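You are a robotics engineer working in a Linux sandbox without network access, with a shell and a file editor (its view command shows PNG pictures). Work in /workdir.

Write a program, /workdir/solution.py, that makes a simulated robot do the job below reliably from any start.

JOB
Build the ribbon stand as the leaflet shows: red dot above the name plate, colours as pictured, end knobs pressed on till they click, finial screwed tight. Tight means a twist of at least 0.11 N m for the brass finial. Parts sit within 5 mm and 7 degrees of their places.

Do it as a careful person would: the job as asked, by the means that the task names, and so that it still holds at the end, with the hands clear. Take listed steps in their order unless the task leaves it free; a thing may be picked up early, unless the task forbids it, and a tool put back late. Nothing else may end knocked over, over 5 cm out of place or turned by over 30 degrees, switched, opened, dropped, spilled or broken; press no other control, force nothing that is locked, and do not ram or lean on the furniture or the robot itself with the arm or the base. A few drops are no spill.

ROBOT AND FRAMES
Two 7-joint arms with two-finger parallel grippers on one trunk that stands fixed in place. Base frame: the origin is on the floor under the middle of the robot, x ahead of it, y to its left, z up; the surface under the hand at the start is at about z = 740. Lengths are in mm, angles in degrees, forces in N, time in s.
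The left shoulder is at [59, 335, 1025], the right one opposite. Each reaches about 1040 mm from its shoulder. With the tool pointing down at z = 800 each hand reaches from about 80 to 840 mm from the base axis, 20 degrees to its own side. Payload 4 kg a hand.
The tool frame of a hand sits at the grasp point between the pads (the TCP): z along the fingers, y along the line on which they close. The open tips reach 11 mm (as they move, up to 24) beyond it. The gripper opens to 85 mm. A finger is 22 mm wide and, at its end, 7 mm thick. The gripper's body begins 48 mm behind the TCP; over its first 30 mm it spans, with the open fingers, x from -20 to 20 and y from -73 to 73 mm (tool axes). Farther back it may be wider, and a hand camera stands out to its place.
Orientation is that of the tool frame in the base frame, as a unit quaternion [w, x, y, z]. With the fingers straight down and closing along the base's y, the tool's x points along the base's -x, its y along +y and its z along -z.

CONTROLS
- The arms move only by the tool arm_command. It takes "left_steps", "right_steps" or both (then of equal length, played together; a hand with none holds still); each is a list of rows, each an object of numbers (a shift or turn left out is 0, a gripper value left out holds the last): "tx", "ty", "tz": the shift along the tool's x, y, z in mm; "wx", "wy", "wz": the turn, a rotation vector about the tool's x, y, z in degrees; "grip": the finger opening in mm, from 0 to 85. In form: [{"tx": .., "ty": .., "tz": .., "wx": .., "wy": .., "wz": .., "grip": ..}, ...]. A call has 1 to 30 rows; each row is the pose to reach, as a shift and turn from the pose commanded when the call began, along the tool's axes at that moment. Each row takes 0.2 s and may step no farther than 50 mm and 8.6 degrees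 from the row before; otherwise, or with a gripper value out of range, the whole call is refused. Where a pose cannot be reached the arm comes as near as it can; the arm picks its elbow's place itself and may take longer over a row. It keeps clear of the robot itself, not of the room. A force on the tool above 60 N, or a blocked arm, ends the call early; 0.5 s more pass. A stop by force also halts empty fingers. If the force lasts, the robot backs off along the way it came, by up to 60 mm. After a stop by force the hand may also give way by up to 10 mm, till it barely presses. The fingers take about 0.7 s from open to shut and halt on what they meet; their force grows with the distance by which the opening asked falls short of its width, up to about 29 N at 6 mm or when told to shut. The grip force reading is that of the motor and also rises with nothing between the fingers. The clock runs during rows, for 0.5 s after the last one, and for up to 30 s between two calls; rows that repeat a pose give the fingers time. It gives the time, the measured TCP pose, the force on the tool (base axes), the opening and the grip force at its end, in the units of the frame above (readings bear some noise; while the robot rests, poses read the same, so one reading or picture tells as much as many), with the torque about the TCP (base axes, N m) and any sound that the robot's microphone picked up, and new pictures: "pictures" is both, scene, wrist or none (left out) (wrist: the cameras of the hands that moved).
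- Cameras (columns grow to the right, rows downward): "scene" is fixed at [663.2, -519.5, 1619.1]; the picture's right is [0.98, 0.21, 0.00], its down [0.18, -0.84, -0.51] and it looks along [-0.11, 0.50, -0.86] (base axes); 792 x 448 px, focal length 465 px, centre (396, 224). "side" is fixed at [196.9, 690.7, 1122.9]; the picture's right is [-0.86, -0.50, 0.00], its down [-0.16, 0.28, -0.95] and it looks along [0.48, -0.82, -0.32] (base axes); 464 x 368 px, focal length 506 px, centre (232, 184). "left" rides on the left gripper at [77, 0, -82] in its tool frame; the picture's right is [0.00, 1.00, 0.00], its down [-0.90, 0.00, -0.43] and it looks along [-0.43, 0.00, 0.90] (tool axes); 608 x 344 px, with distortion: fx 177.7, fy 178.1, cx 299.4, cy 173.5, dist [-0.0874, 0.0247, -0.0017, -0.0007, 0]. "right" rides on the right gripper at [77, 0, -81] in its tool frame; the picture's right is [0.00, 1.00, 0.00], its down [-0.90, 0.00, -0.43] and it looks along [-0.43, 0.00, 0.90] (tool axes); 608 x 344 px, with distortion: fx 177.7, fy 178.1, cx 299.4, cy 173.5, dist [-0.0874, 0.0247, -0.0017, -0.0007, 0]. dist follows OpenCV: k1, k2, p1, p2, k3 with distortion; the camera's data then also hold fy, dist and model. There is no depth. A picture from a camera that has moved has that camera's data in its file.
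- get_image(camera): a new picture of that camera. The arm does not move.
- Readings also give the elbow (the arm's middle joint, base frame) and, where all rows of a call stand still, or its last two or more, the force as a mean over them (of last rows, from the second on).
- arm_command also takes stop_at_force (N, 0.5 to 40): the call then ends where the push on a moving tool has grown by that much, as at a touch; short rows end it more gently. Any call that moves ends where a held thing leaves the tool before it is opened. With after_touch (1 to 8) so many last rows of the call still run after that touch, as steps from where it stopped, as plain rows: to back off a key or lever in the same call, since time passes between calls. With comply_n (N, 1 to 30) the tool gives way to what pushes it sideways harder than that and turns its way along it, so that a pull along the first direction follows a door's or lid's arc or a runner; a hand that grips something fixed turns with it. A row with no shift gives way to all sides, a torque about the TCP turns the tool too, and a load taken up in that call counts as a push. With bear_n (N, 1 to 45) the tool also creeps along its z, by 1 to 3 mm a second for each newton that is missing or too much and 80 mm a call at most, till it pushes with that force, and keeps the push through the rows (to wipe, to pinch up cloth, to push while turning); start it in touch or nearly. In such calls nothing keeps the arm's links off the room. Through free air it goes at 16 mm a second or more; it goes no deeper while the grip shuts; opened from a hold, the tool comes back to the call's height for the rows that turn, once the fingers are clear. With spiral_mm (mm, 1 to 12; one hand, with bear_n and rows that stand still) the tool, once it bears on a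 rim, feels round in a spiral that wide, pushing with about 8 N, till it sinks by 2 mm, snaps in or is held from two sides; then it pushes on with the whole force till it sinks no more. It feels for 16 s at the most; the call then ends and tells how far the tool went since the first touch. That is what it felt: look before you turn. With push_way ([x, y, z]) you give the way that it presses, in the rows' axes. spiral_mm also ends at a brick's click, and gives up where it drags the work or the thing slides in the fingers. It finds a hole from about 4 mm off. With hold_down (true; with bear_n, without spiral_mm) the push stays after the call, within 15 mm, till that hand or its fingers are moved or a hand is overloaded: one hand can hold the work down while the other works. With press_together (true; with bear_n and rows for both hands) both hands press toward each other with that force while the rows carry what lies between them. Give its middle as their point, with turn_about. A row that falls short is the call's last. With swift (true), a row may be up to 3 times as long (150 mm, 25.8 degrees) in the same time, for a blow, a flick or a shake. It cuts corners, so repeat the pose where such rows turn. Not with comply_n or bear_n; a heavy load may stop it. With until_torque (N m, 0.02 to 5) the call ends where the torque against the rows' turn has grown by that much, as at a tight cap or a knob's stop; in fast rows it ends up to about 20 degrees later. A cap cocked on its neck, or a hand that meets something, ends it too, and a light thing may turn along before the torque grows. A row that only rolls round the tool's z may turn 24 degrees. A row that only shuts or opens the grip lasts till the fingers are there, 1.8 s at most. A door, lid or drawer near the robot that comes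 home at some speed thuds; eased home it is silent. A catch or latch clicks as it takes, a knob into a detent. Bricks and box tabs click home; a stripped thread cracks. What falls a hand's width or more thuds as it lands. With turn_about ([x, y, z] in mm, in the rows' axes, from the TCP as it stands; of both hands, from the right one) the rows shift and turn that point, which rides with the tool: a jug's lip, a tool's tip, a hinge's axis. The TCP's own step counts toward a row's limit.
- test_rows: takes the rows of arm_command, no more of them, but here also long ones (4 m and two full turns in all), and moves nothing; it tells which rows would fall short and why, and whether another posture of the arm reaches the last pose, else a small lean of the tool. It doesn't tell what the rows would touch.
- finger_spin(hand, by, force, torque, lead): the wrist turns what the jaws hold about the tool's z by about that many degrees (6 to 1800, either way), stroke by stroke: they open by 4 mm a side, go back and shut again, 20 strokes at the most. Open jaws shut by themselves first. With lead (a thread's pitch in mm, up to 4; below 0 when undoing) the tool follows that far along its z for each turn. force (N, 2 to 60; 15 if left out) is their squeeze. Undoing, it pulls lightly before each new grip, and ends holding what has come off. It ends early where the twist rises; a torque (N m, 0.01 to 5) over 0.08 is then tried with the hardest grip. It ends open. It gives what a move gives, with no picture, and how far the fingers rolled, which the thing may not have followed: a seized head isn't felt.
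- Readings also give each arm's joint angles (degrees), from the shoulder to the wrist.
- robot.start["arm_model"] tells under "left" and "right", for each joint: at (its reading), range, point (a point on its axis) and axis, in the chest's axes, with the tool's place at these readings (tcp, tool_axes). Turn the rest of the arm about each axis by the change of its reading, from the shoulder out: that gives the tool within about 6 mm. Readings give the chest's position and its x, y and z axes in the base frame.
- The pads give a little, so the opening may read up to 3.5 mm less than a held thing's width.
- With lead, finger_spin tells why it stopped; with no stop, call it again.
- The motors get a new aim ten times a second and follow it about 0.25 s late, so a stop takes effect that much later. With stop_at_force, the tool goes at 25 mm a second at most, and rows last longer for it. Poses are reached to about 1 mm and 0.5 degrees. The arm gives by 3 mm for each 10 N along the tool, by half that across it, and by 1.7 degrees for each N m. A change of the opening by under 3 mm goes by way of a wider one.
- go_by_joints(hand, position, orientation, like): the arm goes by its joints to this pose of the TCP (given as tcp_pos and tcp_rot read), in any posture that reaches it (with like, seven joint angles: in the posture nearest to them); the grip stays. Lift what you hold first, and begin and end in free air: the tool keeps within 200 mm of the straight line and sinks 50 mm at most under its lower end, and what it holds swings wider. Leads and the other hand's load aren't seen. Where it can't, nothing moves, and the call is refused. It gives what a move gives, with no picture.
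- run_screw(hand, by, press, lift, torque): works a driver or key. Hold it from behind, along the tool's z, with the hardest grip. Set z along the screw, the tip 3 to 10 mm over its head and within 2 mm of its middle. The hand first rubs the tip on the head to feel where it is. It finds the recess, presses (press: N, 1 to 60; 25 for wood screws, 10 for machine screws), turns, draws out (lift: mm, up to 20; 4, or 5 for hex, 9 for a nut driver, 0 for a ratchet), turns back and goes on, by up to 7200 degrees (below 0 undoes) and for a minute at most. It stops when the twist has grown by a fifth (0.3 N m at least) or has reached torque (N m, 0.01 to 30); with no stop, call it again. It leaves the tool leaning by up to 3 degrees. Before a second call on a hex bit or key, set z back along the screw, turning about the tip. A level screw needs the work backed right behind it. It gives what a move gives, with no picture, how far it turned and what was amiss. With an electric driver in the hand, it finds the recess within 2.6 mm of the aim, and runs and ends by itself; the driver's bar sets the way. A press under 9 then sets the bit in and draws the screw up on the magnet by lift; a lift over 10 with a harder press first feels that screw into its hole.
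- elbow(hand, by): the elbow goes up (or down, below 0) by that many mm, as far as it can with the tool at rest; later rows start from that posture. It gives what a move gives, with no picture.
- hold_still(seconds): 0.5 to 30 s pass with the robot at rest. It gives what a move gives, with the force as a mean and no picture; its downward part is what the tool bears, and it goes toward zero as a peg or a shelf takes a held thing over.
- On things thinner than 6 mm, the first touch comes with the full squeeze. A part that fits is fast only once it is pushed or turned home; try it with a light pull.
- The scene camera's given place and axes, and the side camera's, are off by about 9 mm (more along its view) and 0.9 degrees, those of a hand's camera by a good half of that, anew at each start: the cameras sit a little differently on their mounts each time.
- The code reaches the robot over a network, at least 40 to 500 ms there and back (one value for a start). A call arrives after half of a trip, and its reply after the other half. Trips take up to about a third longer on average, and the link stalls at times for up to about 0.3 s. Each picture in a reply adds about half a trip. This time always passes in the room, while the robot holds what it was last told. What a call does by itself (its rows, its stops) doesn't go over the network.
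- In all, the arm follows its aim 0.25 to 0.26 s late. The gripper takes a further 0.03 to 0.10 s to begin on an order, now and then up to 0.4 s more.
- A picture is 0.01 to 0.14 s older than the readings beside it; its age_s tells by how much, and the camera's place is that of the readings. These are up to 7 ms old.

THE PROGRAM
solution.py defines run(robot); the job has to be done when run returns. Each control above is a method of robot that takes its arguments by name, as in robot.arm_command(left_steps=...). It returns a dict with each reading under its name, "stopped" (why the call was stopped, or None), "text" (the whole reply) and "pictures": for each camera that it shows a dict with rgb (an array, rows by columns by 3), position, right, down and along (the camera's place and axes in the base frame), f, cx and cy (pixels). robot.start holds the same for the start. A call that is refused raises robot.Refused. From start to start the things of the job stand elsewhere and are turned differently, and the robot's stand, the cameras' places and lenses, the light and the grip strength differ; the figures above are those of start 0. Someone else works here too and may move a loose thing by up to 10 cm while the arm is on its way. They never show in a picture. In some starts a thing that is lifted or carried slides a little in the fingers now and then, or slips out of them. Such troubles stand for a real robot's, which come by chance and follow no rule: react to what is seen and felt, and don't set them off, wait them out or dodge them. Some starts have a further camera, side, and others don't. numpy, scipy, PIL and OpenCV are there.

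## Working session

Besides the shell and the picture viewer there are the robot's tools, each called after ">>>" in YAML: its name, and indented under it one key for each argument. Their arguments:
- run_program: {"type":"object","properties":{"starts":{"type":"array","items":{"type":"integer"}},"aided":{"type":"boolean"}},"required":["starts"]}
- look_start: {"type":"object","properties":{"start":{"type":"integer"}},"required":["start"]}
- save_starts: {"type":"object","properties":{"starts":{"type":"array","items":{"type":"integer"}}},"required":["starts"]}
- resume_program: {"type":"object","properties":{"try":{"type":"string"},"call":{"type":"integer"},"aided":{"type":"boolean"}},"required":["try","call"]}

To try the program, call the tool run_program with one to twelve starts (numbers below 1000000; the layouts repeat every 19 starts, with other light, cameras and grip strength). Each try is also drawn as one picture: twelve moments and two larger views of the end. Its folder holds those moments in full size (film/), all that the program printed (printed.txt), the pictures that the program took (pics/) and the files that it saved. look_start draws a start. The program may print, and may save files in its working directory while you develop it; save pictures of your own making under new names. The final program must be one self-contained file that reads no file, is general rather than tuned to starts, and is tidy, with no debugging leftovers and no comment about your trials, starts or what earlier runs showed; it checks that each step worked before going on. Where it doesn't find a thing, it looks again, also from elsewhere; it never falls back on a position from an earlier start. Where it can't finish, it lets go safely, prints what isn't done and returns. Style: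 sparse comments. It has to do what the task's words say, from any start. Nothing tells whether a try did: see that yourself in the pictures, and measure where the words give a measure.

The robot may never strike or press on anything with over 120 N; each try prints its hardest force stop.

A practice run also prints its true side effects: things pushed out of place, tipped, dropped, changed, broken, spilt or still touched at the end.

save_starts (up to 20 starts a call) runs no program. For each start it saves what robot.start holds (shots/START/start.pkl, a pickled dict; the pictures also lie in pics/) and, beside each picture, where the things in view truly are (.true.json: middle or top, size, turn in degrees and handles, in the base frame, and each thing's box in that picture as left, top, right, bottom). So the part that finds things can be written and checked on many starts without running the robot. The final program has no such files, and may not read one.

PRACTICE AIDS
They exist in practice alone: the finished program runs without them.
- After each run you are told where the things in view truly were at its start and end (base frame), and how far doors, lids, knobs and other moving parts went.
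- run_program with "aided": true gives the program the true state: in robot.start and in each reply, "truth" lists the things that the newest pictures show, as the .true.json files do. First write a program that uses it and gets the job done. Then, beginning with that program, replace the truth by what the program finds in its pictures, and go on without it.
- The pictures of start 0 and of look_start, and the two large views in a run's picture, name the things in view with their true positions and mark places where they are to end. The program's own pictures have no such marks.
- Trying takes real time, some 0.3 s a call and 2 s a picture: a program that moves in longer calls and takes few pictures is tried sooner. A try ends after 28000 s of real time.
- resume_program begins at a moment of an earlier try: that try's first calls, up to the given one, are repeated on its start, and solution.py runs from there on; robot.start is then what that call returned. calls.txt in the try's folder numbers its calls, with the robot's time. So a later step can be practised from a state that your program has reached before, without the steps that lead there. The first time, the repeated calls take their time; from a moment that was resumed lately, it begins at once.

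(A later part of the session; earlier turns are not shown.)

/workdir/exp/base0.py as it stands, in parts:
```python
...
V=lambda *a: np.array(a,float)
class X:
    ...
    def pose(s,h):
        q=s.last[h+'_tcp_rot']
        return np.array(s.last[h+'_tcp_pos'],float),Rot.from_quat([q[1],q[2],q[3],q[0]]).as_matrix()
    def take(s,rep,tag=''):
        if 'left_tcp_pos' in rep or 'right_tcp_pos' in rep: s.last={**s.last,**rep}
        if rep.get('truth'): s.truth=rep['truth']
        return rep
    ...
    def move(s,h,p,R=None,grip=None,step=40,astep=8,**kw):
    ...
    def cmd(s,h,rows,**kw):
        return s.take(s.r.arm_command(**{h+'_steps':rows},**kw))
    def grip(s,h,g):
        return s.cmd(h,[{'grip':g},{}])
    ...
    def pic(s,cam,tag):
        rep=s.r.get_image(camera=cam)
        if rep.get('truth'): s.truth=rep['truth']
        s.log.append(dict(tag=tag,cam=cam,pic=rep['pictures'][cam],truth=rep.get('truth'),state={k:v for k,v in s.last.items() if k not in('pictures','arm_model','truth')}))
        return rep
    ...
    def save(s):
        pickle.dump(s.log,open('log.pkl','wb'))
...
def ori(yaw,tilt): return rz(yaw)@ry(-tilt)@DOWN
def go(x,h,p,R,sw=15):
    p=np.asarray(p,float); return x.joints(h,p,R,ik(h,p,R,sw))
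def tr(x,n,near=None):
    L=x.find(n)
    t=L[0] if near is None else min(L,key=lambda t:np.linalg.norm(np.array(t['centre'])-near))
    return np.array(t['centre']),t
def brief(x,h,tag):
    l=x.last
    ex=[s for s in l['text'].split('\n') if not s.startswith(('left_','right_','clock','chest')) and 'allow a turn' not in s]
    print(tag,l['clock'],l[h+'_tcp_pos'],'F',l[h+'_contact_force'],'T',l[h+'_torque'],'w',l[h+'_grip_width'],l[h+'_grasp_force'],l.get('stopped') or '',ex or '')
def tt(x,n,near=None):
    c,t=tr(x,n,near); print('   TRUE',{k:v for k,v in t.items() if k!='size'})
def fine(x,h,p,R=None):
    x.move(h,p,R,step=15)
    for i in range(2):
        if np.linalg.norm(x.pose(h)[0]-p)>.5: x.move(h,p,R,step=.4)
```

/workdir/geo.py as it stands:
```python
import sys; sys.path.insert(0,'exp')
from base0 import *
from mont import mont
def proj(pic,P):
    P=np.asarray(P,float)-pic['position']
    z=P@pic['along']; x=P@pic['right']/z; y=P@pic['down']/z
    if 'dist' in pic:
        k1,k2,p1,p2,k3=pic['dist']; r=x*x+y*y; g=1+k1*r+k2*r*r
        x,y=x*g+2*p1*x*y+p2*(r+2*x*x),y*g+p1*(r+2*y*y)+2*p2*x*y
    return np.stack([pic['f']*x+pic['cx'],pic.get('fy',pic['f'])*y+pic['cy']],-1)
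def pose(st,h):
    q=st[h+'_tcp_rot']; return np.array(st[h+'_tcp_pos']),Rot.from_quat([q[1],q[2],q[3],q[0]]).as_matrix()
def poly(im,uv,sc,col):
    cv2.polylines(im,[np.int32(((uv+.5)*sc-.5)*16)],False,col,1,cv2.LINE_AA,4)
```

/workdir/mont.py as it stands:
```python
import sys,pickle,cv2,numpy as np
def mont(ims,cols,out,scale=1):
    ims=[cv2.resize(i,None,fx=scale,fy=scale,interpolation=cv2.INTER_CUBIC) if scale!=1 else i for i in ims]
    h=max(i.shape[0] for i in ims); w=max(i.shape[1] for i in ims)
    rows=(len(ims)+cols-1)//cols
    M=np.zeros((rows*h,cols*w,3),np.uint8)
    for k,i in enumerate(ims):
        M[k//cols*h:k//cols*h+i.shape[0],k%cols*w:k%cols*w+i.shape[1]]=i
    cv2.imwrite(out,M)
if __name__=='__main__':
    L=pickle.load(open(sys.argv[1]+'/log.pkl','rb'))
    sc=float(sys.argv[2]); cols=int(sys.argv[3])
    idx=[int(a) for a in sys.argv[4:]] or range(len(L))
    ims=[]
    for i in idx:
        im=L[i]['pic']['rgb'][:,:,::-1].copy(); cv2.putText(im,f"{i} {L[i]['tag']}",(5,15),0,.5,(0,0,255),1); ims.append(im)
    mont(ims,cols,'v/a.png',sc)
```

```bash
cd /workdir
cat > src/a_core.py <<'EOF'
"""Builds the ribbon stand: foot, post, finial, spool arms, spools, end knobs."""
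import itertools

import cv2
import numpy as np
from scipy import ndimage
from scipy.spatial.transform import Rotation

X, Y, Z = np.eye(3)
DOWN = np.diag([-1.0, 1.0, -1.0])
MIRROR = np.diag([1.0, -1.0, 1.0])


class Trouble(Exception):
    """A step did not work out."""


# ---------------------------------------------------------------- geometry

def vec(*values):
    return np.array(values, float)


def norm(v):
    return np.linalg.norm(v, axis=-1)


def unit(v):
    return v / np.maximum(norm(v), 1e-9)[..., None]


def sin(degrees):
    return np.sin(np.radians(degrees))


def cos(degrees):
    return np.cos(np.radians(degrees))


def wrap(degrees, period=360):
    return (degrees + period / 2) % period - period / 2


def heading(v):
    return np.degrees(np.arctan2(v[1], v[0]))


def angle(a, b):
    return np.degrees(np.arccos(np.clip(unit(a) @ unit(b), -1, 1)))


def turn(rotvec):
    return cv2.Rodrigues(np.radians(np.asarray(rotvec, float)))[0]


def turn_of(R):
    return Rotation.from_matrix(R).as_rotvec(degrees=True)


def swing(a, b):
    """The shortest turn that takes direction a to direction b."""
    axis = np.cross(a, b)
    if norm(axis) < 1e-6:
        axis = np.cross(a, X if abs(a[0]) < 0.9 else Y)
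    return turn(unit(axis) * angle(a, b))


def leaning(yaw, tilt=0):
    """Tool axes with the camera uppermost, on the side opposite to yaw."""
    return turn(yaw * Z) @ turn(tilt * Y) @ DOWN


class Pose:
    def __init__(self, p=(0, 0, 0), R=np.eye(3)):
        self.p, self.R = np.array(p, float), R

    def __matmul__(self, other):
        return Pose(self.p + self.R @ other.p, self.R @ other.R)

    def inverse(self):
        return Pose(-self.p @ self.R, self.R.T)

    def out(self, points):
        return np.asarray(points, float) @ self.R.T + self.p

    def into(self, points):
        return (points - self.p) @ self.R

    def shifted(self, shift):
        return Pose(self.p + shift, self.R)

    def turned(self, R, about):
        return Pose(about + R @ (self.p - about), R @ self.R)

    def toward(self, other, share):
        twist = turn_of(self.R.T @ other.R)
        return Pose(self.p + share * (other.p - self.p), self.R @ turn(share * twist))

    @property
    def axis(self):
        return self.R[:, 2]


class Box:
    def __init__(self, xs, ys, zs):
        low, high = np.sort(np.array([xs, ys, zs], float)).T
        self.middle, self.half = (low + high) / 2, (high - low) / 2

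    def distance(self, points):
        d = np.abs(points - self.middle) - self.half
        return norm(np.maximum(d, 0)) + np.minimum(d.max(-1), 0)

    def hides(self, eye, points, grow):
        ray = points - eye + 1e-9
        a = (self.middle - self.half - grow - eye) / ray
        b = (self.middle + self.half + grow - eye) / ray
        return np.maximum(np.minimum(a, b).max(-1), 0) < np.minimum(np.maximum(a, b).min(-1), 1)

    def lines(self):
        corners = [vec(*signs) for signs in itertools.product((-1, 1), repeat=3)]
        return [line(self.middle + a * self.half, self.middle + b * self.half)
                for a, b in itertools.combinations(corners, 2) if a @ b == 1]

    def outline(self, eye):
        return []


class Cone:
    """A cone's frustum about the z axis."""

    def __init__(self, z0, z1, r0, r1=None):
        self.z0, self.z1, self.r0 = z0, z1, r0
        self.r1 = r0 if r1 is None else r1
        self.slope = (self.r1 - r0) / (z1 - z0)

    def radius(self, z):
        return self.r0 + self.slope * (z - self.z0)

    def distance(self, points):
        z = points[..., 2]
        side = norm(points[..., :2]) - self.radius(np.clip(z, self.z0, self.z1))
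        end = np.maximum(self.z0 - z, z - self.z1)
        return np.hypot(np.maximum(side, 0), np.maximum(end, 0)) + np.minimum(np.maximum(side, end), 0)

    def hides(self, eye, points, grow):
        ray = points - eye + 1e-9
        a, b = (self.z0 - grow - eye[2]) / ray[..., 2], (self.z1 + grow - eye[2]) / ray[..., 2]
        first, last = np.maximum(np.minimum(a, b), 0), np.minimum(np.maximum(a, b), 1)
        r, dr = self.radius(eye[2]) + grow * np.hypot(1, self.slope), self.slope * ray[..., 2]
        square = norm(ray[..., :2]) ** 2 - dr ** 2 + 1e-9
        linear = ray[..., :2] @ eye[:2] - r * dr
        t = np.stack([first, last, np.minimum(np.maximum(-linear / square, first), last)])
        return (first < last) & ((square * t * t + 2 * linear * t).min(0) + eye[:2] @ eye[:2] < r * r)

    def outline(self, eye):
        ratio = self.radius(eye[2]) / max(norm(eye[:2]), 1e-6)
        if abs(ratio) >= 1 or self.z1 - self.z0 < 2.5:
            return []
        sides = [heading(eye) + sign * np.degrees(np.arccos(ratio)) for sign in (-1, 1)]
        return [line((self.r0 * cos(a), self.r0 * sin(a), self.z0),
                     (self.r1 * cos(a), self.r1 * sin(a), self.z1)) for a in sides]


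def line(a, b):
    """Edge samples as rows of point and tangent."""
    a, b = vec(*a), vec(*b)
    n = int(np.clip(norm(b - a) / 2, 2, 40))
    points = a + ((np.arange(n) + 0.5) / n)[:, None] * (b - a)
    return np.hstack([points, np.tile(unit(b - a), (n, 1))])


def ring(middle, radius, u=X, v=Y):
    a = np.linspace(0, 360, int(np.clip(radius * 3.5, 16, 64)), endpoint=False)[:, None]
    return np.hstack([vec(*middle) + radius * (cos(a) * u + sin(a) * v), cos(a) * v - sin(a) * u])


def frame(xs, ys, z):
    corners = [(xs[0], ys[0], z), (xs[1], ys[0], z), (xs[1], ys[1], z), (xs[0], ys[1], z)]
    return [line(a, b) for a, b in zip(corners, corners[1:] + corners[:1])]


EOF
cat > t.py <<'EOF'
from geo import *
def crop(run,i,box,sc):
    L=pickle.load(open(f'runs/{run}/log.pkl','rb')); im=L[i]['pic']['rgb'][box[1]:box[3],box[0]:box[2],::-1]
    return cv2.resize(im,None,fx=sc,fy=sc,interpolation=cv2.INTER_CUBIC)
mont([crop('005_start9',0,(250,20,370,200),5),crop('005_start9',3,(250,20,370,200),5),crop('004_start9',3,(240,120,360,300),5),crop('002_start0',3,(460,120,608,220),4),crop('002_start0',9,(275,180,345,250),7),crop('002_start0',5,(275,180,345,255),7)],3,'v/a.png')
im=cv2.imread('v/a.png'); cv2.imwrite('v/a.png',im[:1430])
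EOF
python3 t.py
```

```text
(no output)
```

View /workdir/v/a.png

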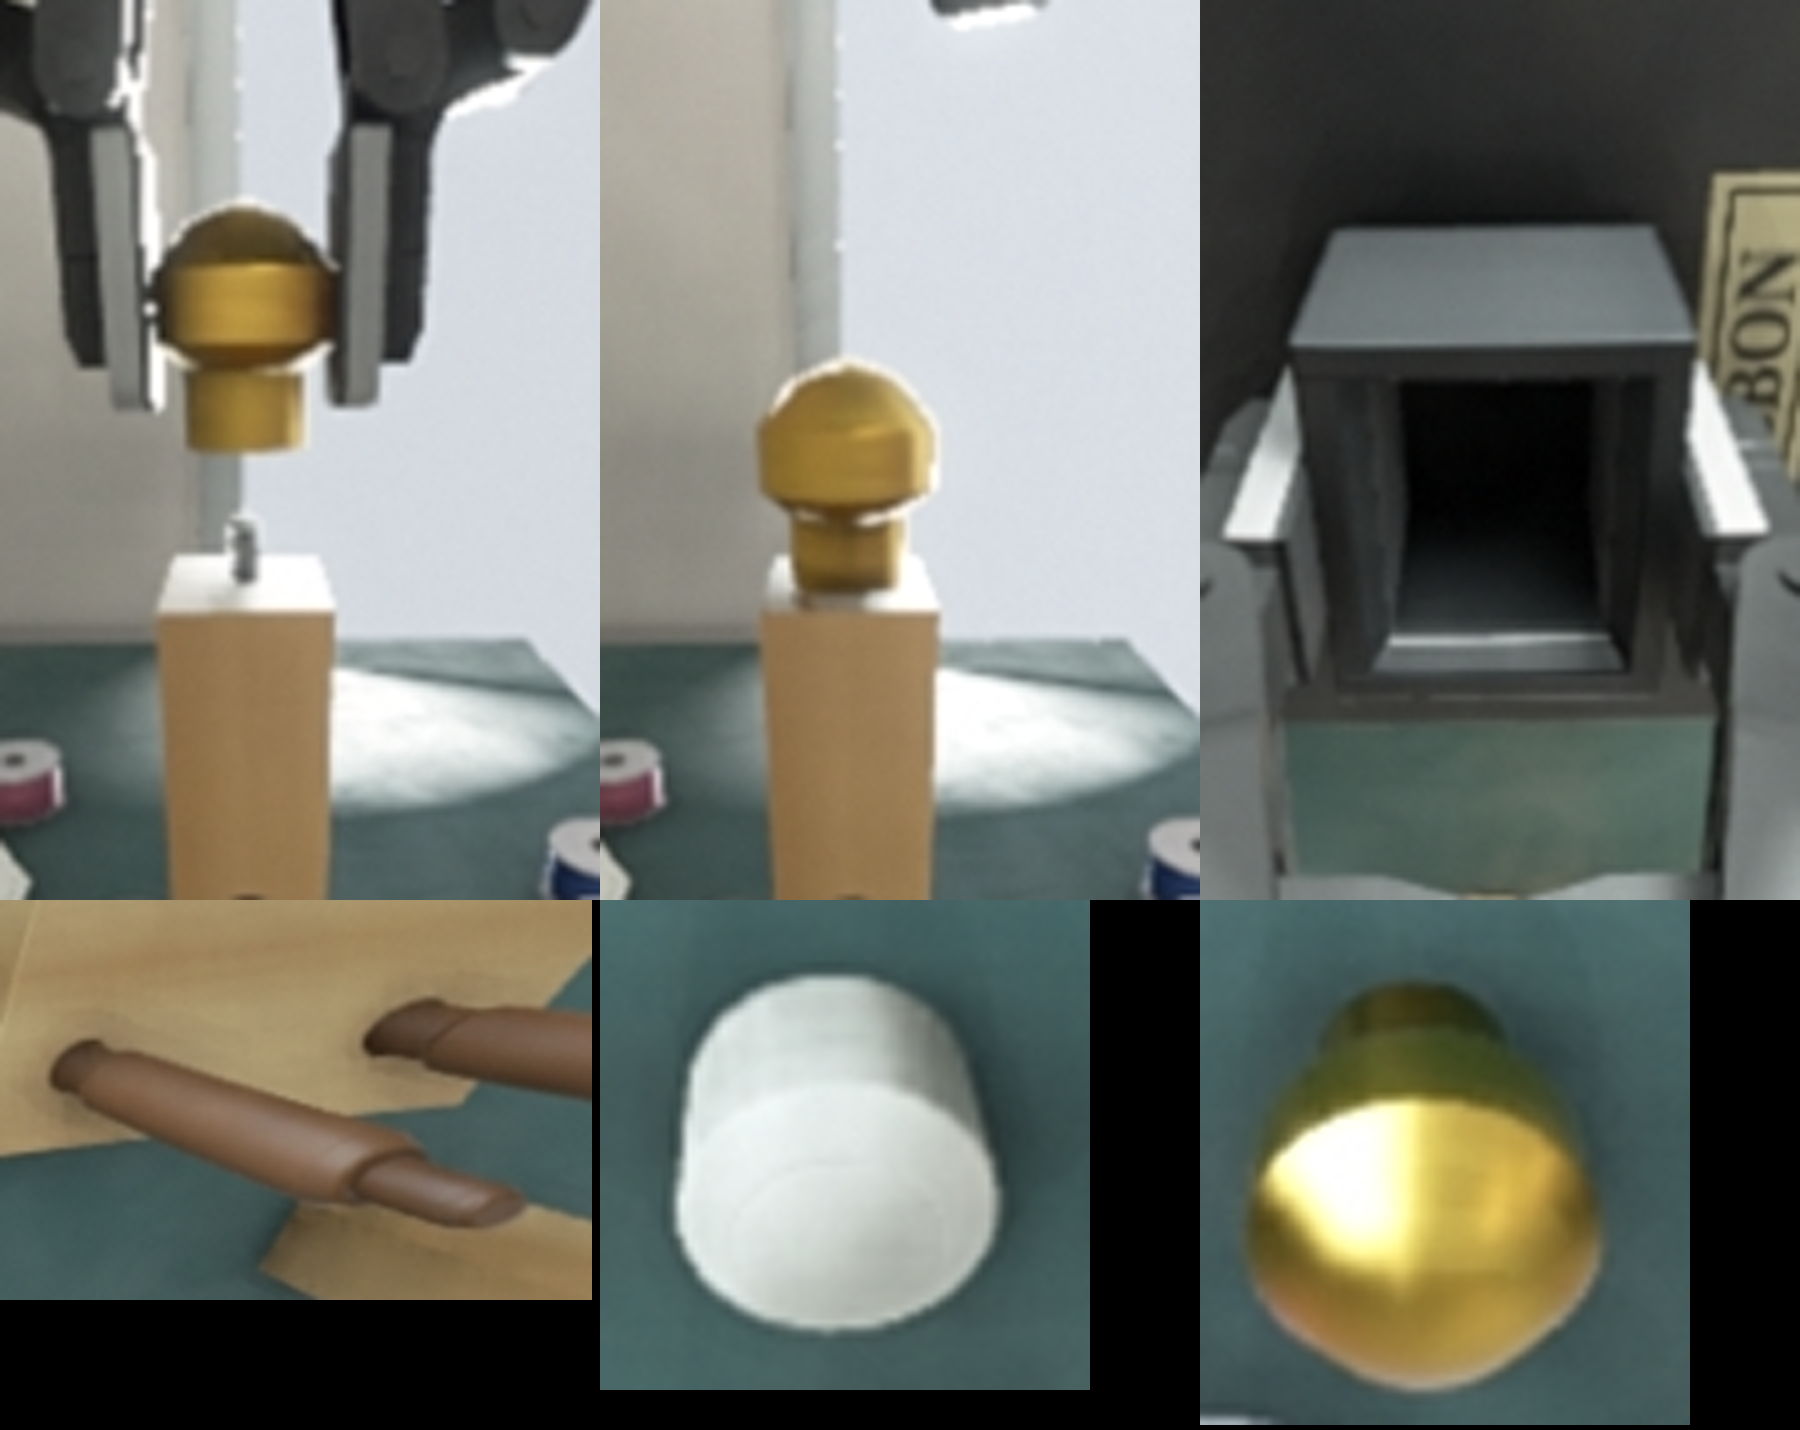

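```bash
cd /workdir; cat > exp/e5.py <<'EOF'
def lean(yaw,tilt): return ori(yaw,-tilt)
def run(robot):
    x=X(robot)
    try:
        x.take(robot.hold_still(seconds=.5))
        x.move('left',V(560,200,1080),lean(90,80))
        x.move('right',V(500,-250,1080))
        h='left'
        go(x,h,[560,29,1060],lean(90,0)); x.pic(h,'stand'); x.pic('scene','s'); T=list(x.truth)
        fine(x,h,V(560,29,950)); x.grip(h,0); brief(x,h,'grip')
        for i in range(5):
            x.cmd(h,[{'tz':-2},{'tz':-4},{'tz':-4},{'tz':-4}]); brief(x,h,'pull'); tt(x,'post'); tt(x,'foot')
        x.cmd(h,[{'tz':i} for i in range(2,21,2)]); brief(x,h,'down'); x.grip(h,85); x.move(h,V(560,29,1060))
        for name,h,o,z,near in (('spool arm','left','right',812,V(489,255,790)),('knob','left','right',765,V(380,-7,750)),('red','right','left',765,V(406,-84,755))):
            s=1 if h=='left' else -1
            go(x,o,V(480,-s*230,1120),lean(-s*90,60))
            go(x,h,V(near[0],near[1],1060),lean(s*90,0)); x.pic(h,name); c,t=tr(x,name,near)
            fine(x,h,V(c[0],c[1],z+90)); x.pic(h,name); x.grip(h,85 if name=='red' else 45)
            fine(x,h,V(c[0],c[1],z)); x.pic(h,name); x.grip(h,0); brief(x,h,'grip '+name); P,R=x.pose(h)
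            x.move(h,V(c[0],c[1],z+40),step=5); brief(x,h,'up'); x.move(h,V(c[0],c[1],1100)); 
            x.move(h,V(480,0,1120)); x.pic(h,'held')
            x.move(o,V(480,-s*45,1050),lean(-s*90,105)); x.pic(o,'side'); tt(x,name,V(480,0,1100))
            x.move(o,V(480,-s*70,1060),lean(-s*90,95))
            x.move(h,V(480,0,1110),lean(s*90,95)); x.pic(o,'under')
            x.move(h,V(480,0,1120),lean(s*90,0))
            x.move(o,V(480,-s*230,1120),lean(-s*90,60))
            x.move(h,V(c[0],c[1],1100)); fine(x,h,P+V(0,0,35),R); x.move(h,P,R,step=3,stop_at_force=8); brief(x,h,'back'); x.grip(h,85 if name=='red' else 45); x.pic(h,'back'); tt(x,name,near)
            x.move(h,V(c[0],c[1],1080))
    finally:
        x.save()
EOF
cat exp/base0.py exp/e5.py > solution.py
```

```text
(no output)
```

>>> resume_program:
  try: "runs/005_start9"
  call: 103
  aided: true

```text
start 9: the program ran to its end; ended at 546 s after 110 calls; force stops 0; side effects: none; picture: runs/006_start9/film.png
truly, at the start (base frame, mm): iron foot middle [562.0, 80.0, 761.0], turned -103.0 degrees; wooden post middle [417.0, 177.0, 848.0], turned -131.0 degrees; spool arm middle [500.0, 324.0, 789.0], turned -99.0 degrees; small red ribbon spool middle [406.0, -84.0, 755.0], turned 161.0 degrees; spool arm middle [489.0, 255.0, 789.0], turned -99.0 degrees; small gold ribbon spool middle [611.0, -119.0, 755.0], turned 173.0 degrees; spool arm middle [569.0, 313.0, 789.0], turned -99.0 degrees; small blue ribbon spool middle [382.0, -191.0, 755.0], turned -138.0 degrees; spool arm middle [558.0, 244.0, 789.0], turned -99.0 degrees; small pink ribbon spool middle [702.0, -300.0, 755.0], turned -43.0 degrees; brass finial middle [547.0, -247.0, 758.0], turned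 170.0 degrees; end knob middle [649.0, 251.0, 750.0], turned 22.0 degrees; end knob middle [380.0, -7.0, 750.0], turned 43.0 degrees; end knob middle [611.0, -50.0, 750.0], turned -49.0 degrees; end knob middle [517.0, -102.0, 750.0], turned -143.0 degrees; arm holder middle [529.0, 284.0, 755.0], turned -99.0 degrees
truly, at the end (base frame, mm): iron foot middle [560.0, 29.0, 761.0], turned -90.0 degrees; wooden post middle [560.0, 30.0, 860.0], turned -90.0 degrees; spool arm middle [500.0, 324.0, 789.0], turned -100.0 degrees; small red ribbon spool middle [407.0, -84.0, 755.0], turned 161.0 degrees; spool arm middle [488.0, 255.0, 789.0], turned -99.0 degrees; small gold ribbon spool middle [611.0, -119.0, 755.0], turned 173.0 degrees; spool arm middle [569.0, 313.0, 789.0], turned -100.0 degrees; small blue ribbon spool middle [382.0, -191.0, 755.0], turned -138.0 degrees; spool arm middle [557.0, 244.0, 789.0], turned -99.0 degrees; small pink ribbon spool middle [702.0, -300.0, 755.0], turned -43.0 degrees; brass finial middle [560.0, 30.0, 975.0], turned 170.0 degrees; end knob middle [649.0, 251.0, 750.0], turned 22.0 degrees; end knob middle [380.0, -7.0, 750.0], turned 43.0 degrees; end knob middle [612.0, -60.0, 750.0], turned -55.0 degrees; end knob middle [517.0, -102.0, 750.0], turned -143.0 degrees; arm holder middle [529.0, 284.0, 755.0], turned -99.0 degrees
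name': 'wooden post', 'centre': [560.0, 30.0, 870.0], 'yaw': -90.0, 'tilt': 0, 'foot_top_z': [762.0, 979.0]}
   TRUE {'name': 'iron foot', 'centre': [560.0, 29.0, 761.0], 'yaw': -90.0, 'tilt': 0, 'foot_top_z': [740.0, 782.0]}
pull 372.1 [559.8, 29.3, 964.6] F [-0.1, -0.3, -1.8] T [-0.01, -0.01, 0.03] w 27.9 43.9  
   TRUE {'name': 'wooden post', 'centre': [560.0, 30.0, 874.0], 'yaw': -90.0, 'tilt': 0, 'foot_top_z': [766.0, 983.0]}
   TRUE {'name': 'iron foot', 'centre': [560.0, 29.0, 761.0], 'yaw': -90.0, 'tilt': 0, 'foot_top_z': [740.0, 782.0]}
pull 373.6 [560.2, 29.2, 969.0] F [0.2, -0.1, -3.5] T [-0.03, 0.0, -0.01] w 27.9 43.9  
   TRUE {'name': 'wooden post', 'centre': [560.0, 29.0, 879.0], 'yaw': -90.0, 'tilt': 0, 'foot_top_z': [771.0, 987.0]}
   TRUE {'name': 'iron foot', 'centre': [560.0, 29.0, 761.0], 'yaw': -90.0, 'tilt': 0, 'foot_top_z': [740.0, 782.0]}
down 376.3 [559.6, 29.3, 950.2] F [-0.6, 0.6, 1.3] T [0.05, -0.01, 0.0] w 27.9 43.8  
grip spool arm 402.5 [488.2, 254.5, 812.0] F [0.9, -0.9, 0.2] T [-0.03, -0.06, 0.02] w 14.8 43.6  
up 404.9 [488.8, 255.3, 852.2] F [-0.6, 0.3, -0.1] T [0.01, 0.03, -0.01] w 14.8 44.1  
   TRUE {'name': 'spool arm', 'centre': [479.0, 0.0, 1097.0], 'yaw': -99.0, 'tilt': 0, 'foot_top_z': [1056.0, 1138.0]}
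back 433.3 [488.2, 255.2, 811.8] F [0.0, 0.1, 0.6] T [0.02, 0.0, -0.02] w 14.8 43.8  
   TRUE {'name': 'spool arm', 'centre': [488.0, 255.0, 789.0], 'yaw': -99.0, 'tilt': 0, 'foot_top_z': [748.0, 830.0]}
grip knob 454.9 [379.8, -7.6, 765.0] F [0.7, -0.3, 0.0] T [-0.02, 0.02, -0.04] w 27.9 43.6  
up 457.4 [380.4, -6.7, 805.4] F [-0.9, 0.1, 0.1] T [-0.03, 0.02, -0.02] w 27.9 43.6  
   TRUE {'name': 'end knob', 'centre': [479.0, 0.0, 1106.0], 'yaw': 43.0, 'tilt': 0, 'foot_top_z': [1095.0, 1116.0]}
back 485.2 [379.5, -7.5, 765.0] F [-0.4, -0.8, 0.2] T [0.01, -0.03, -0.01] w 27.9 43.6  
   TRUE {'name': 'end knob', 'centre': [380.0, -7.0, 750.0], 'yaw': 43.0, 'tilt': 0, 'foot_top_z': [740.0, 761.0]}
grip red 512.8 [406.2, -84.1, 765.5] F [0.9, -0.6, 0.7] T [-0.01, 0.02, -0.04] w 56.2 43.4  
up 515.0 [405.9, -83.8, 804.2] F [0.1, 0.6, 0.0] T [0.0, -0.01, -0.01] w 56.2 43.4  
   TRUE {'name': 'small red ribbon spool', 'centre': [480.0, 0.0, 1109.0], 'yaw': 161.0, 'tilt': 0, 'foot_top_z': [1094.0, 1125.0]}
back 542.2 [406.6, -84.1, 765.9] F [0.4, -0.4, 0.8] T [0.03, -0.02, 0.05] w 56.2 43.9  
   TRUE {'name': 'small red ribbon spool', 'centre': [407.0, -84.0, 755.0], 'yaw': 161.0, 'tilt': 0, 'foot_top_z': [740.0, 770.0]}
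```

```bash
cd /workdir; d=$(ls -d runs/* | tail -1); grep -v "allow a turn" $d/printed.txt | cut -c1-230 | head -22; tail -1 $d/calls.txt
cat > t.py <<'EOF'
from geo import *
L=pickle.load(open('runs/006_start9/log.pkl','rb'))
ims=[cv2.resize(e['pic']['rgb'][60:260,235:375,::-1],None,fx=3.5,fy=3.5,interpolation=cv2.INTER_CUBIC) for t in ('side','under') for e in L if e['tag']==t]
mont(ims,3,'v/a.png')
EOF
python3 t.py
```

```text
grip 366.2 [559.5, 28.9, 950.0] F [0.1, 0.2, 0.4] T [-0.01, -0.06, -0.01] w 27.9 43.0  
pull 367.7 [559.7, 29.1, 952.4] F [0.1, -0.9, -1.4] T [0.02, -0.06, -0.02] w 27.9 44.1  
   TRUE {'name': 'wooden post', 'centre': [560.0, 29.0, 862.0], 'yaw': -90.0, 'tilt': 0, 'foot_top_z': [754.0, 970.0]}
   TRUE {'name': 'iron foot', 'centre': [560.0, 29.0, 761.0], 'yaw': -90.0, 'tilt': 0, 'foot_top_z': [740.0, 782.0]}
pull 369.2 [559.4, 29.5, 956.8] F [-0.1, -0.3, -2.5] T [0.02, -0.12, 0.01] w 27.9 43.6  
   TRUE {'name': 'wooden post', 'centre': [559.0, 30.0, 867.0], 'yaw': -90.0, 'tilt': 0, 'foot_top_z': [759.0, 975.0]}
   TRUE {'name': 'iron foot', 'centre': [560.0, 29.0, 761.0], 'yaw': -90.0, 'tilt': 0, 'foot_top_z': [740.0, 782.0]}
pull 370.7 [559.5, 29.4, 960.7] F [0.5, 0.2, -2.1] T [0.02, -0.06, 0.03] w 27.9 43.9  
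   TRUE {'name': 'wooden post', 'centre': [560.0, 30.0, 870.0], 'yaw': -90.0, 'tilt': 0, 'foot_top_z': [762.0, 979.0]}
   TRUE {'name': 'iron foot', 'centre': [560.0, 29.0, 761.0], 'yaw': -90.0, 'tilt': 0, 'foot_top_z': [740.0, 782.0]}
pull 372.1 [559.8, 29.3, 964.6] F [-0.1, -0.3, -1.8] T [-0.01, -0.01, 0.03] w 27.9 43.9  
   TRUE {'name': 'wooden post', 'centre': [560.0, 30.0, 874.0], 'yaw': -90.0, 'tilt': 0, 'foot_top_z': [766.0, 983.0]}
   TRUE {'name': 'iron foot', 'centre': [560.0, 29.0, 761.0], 'yaw': -90.0, 'tilt': 0, 'foot_top_z': [740.0, 782.0]}
pull 373.6 [560.2, 29.2, 969.0] F [0.2, -0.1, -3.5] T [-0.03, 0.0, -0.01] w 27.9 43.9  
   TRUE {'name': 'wooden post', 'centre': [560.0, 29.0, 879.0], 'yaw': -90.0, 'tilt': 0, 'foot_top_z': [771.0, 987.0]}
   TRUE {'name': 'iron foot', 'centre': [560.0, 29.0, 761.0], 'yaw': -90.0, 'tilt': 0, 'foot_top_z': [740.0, 782.0]}
down 376.3 [559.6, 29.3, 950.2] F [-0.6, 0.6, 1.3] T [0.05, -0.01, 0.0] w 27.9 43.8  
grip spool arm 402.5 [488.2, 254.5, 812.0] F [0.9, -0.9, 0.2] T [-0.03, -0.06, 0.02] w 14.8 43.6  
up 404.9 [488.8, 255.3, 852.2] F [-0.6, 0.3, -0.1] T [0.01, 0.03, -0.01] w 14.8 44.1  
   TRUE {'name': 'spool arm', 'centre': [479.0, 0.0, 1097.0], 'yaw': -99.0, 'tilt': 0, 'foot_top_z': [1056.0, 1138.0]}
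back 433.3 [488.2, 255.2, 811.8] F [0.0, 0.1, 0.6] T [0.02, 0.0, -0.02] w 14.8 43.8  
   TRUE {'name': 'spool arm', 'centre': [488.0, 255.0, 789.0], 'yaw': -99.0, 'tilt': 0, 'foot_top_z': [748.0, 830.0]}
213 546.1 s arm_command
```

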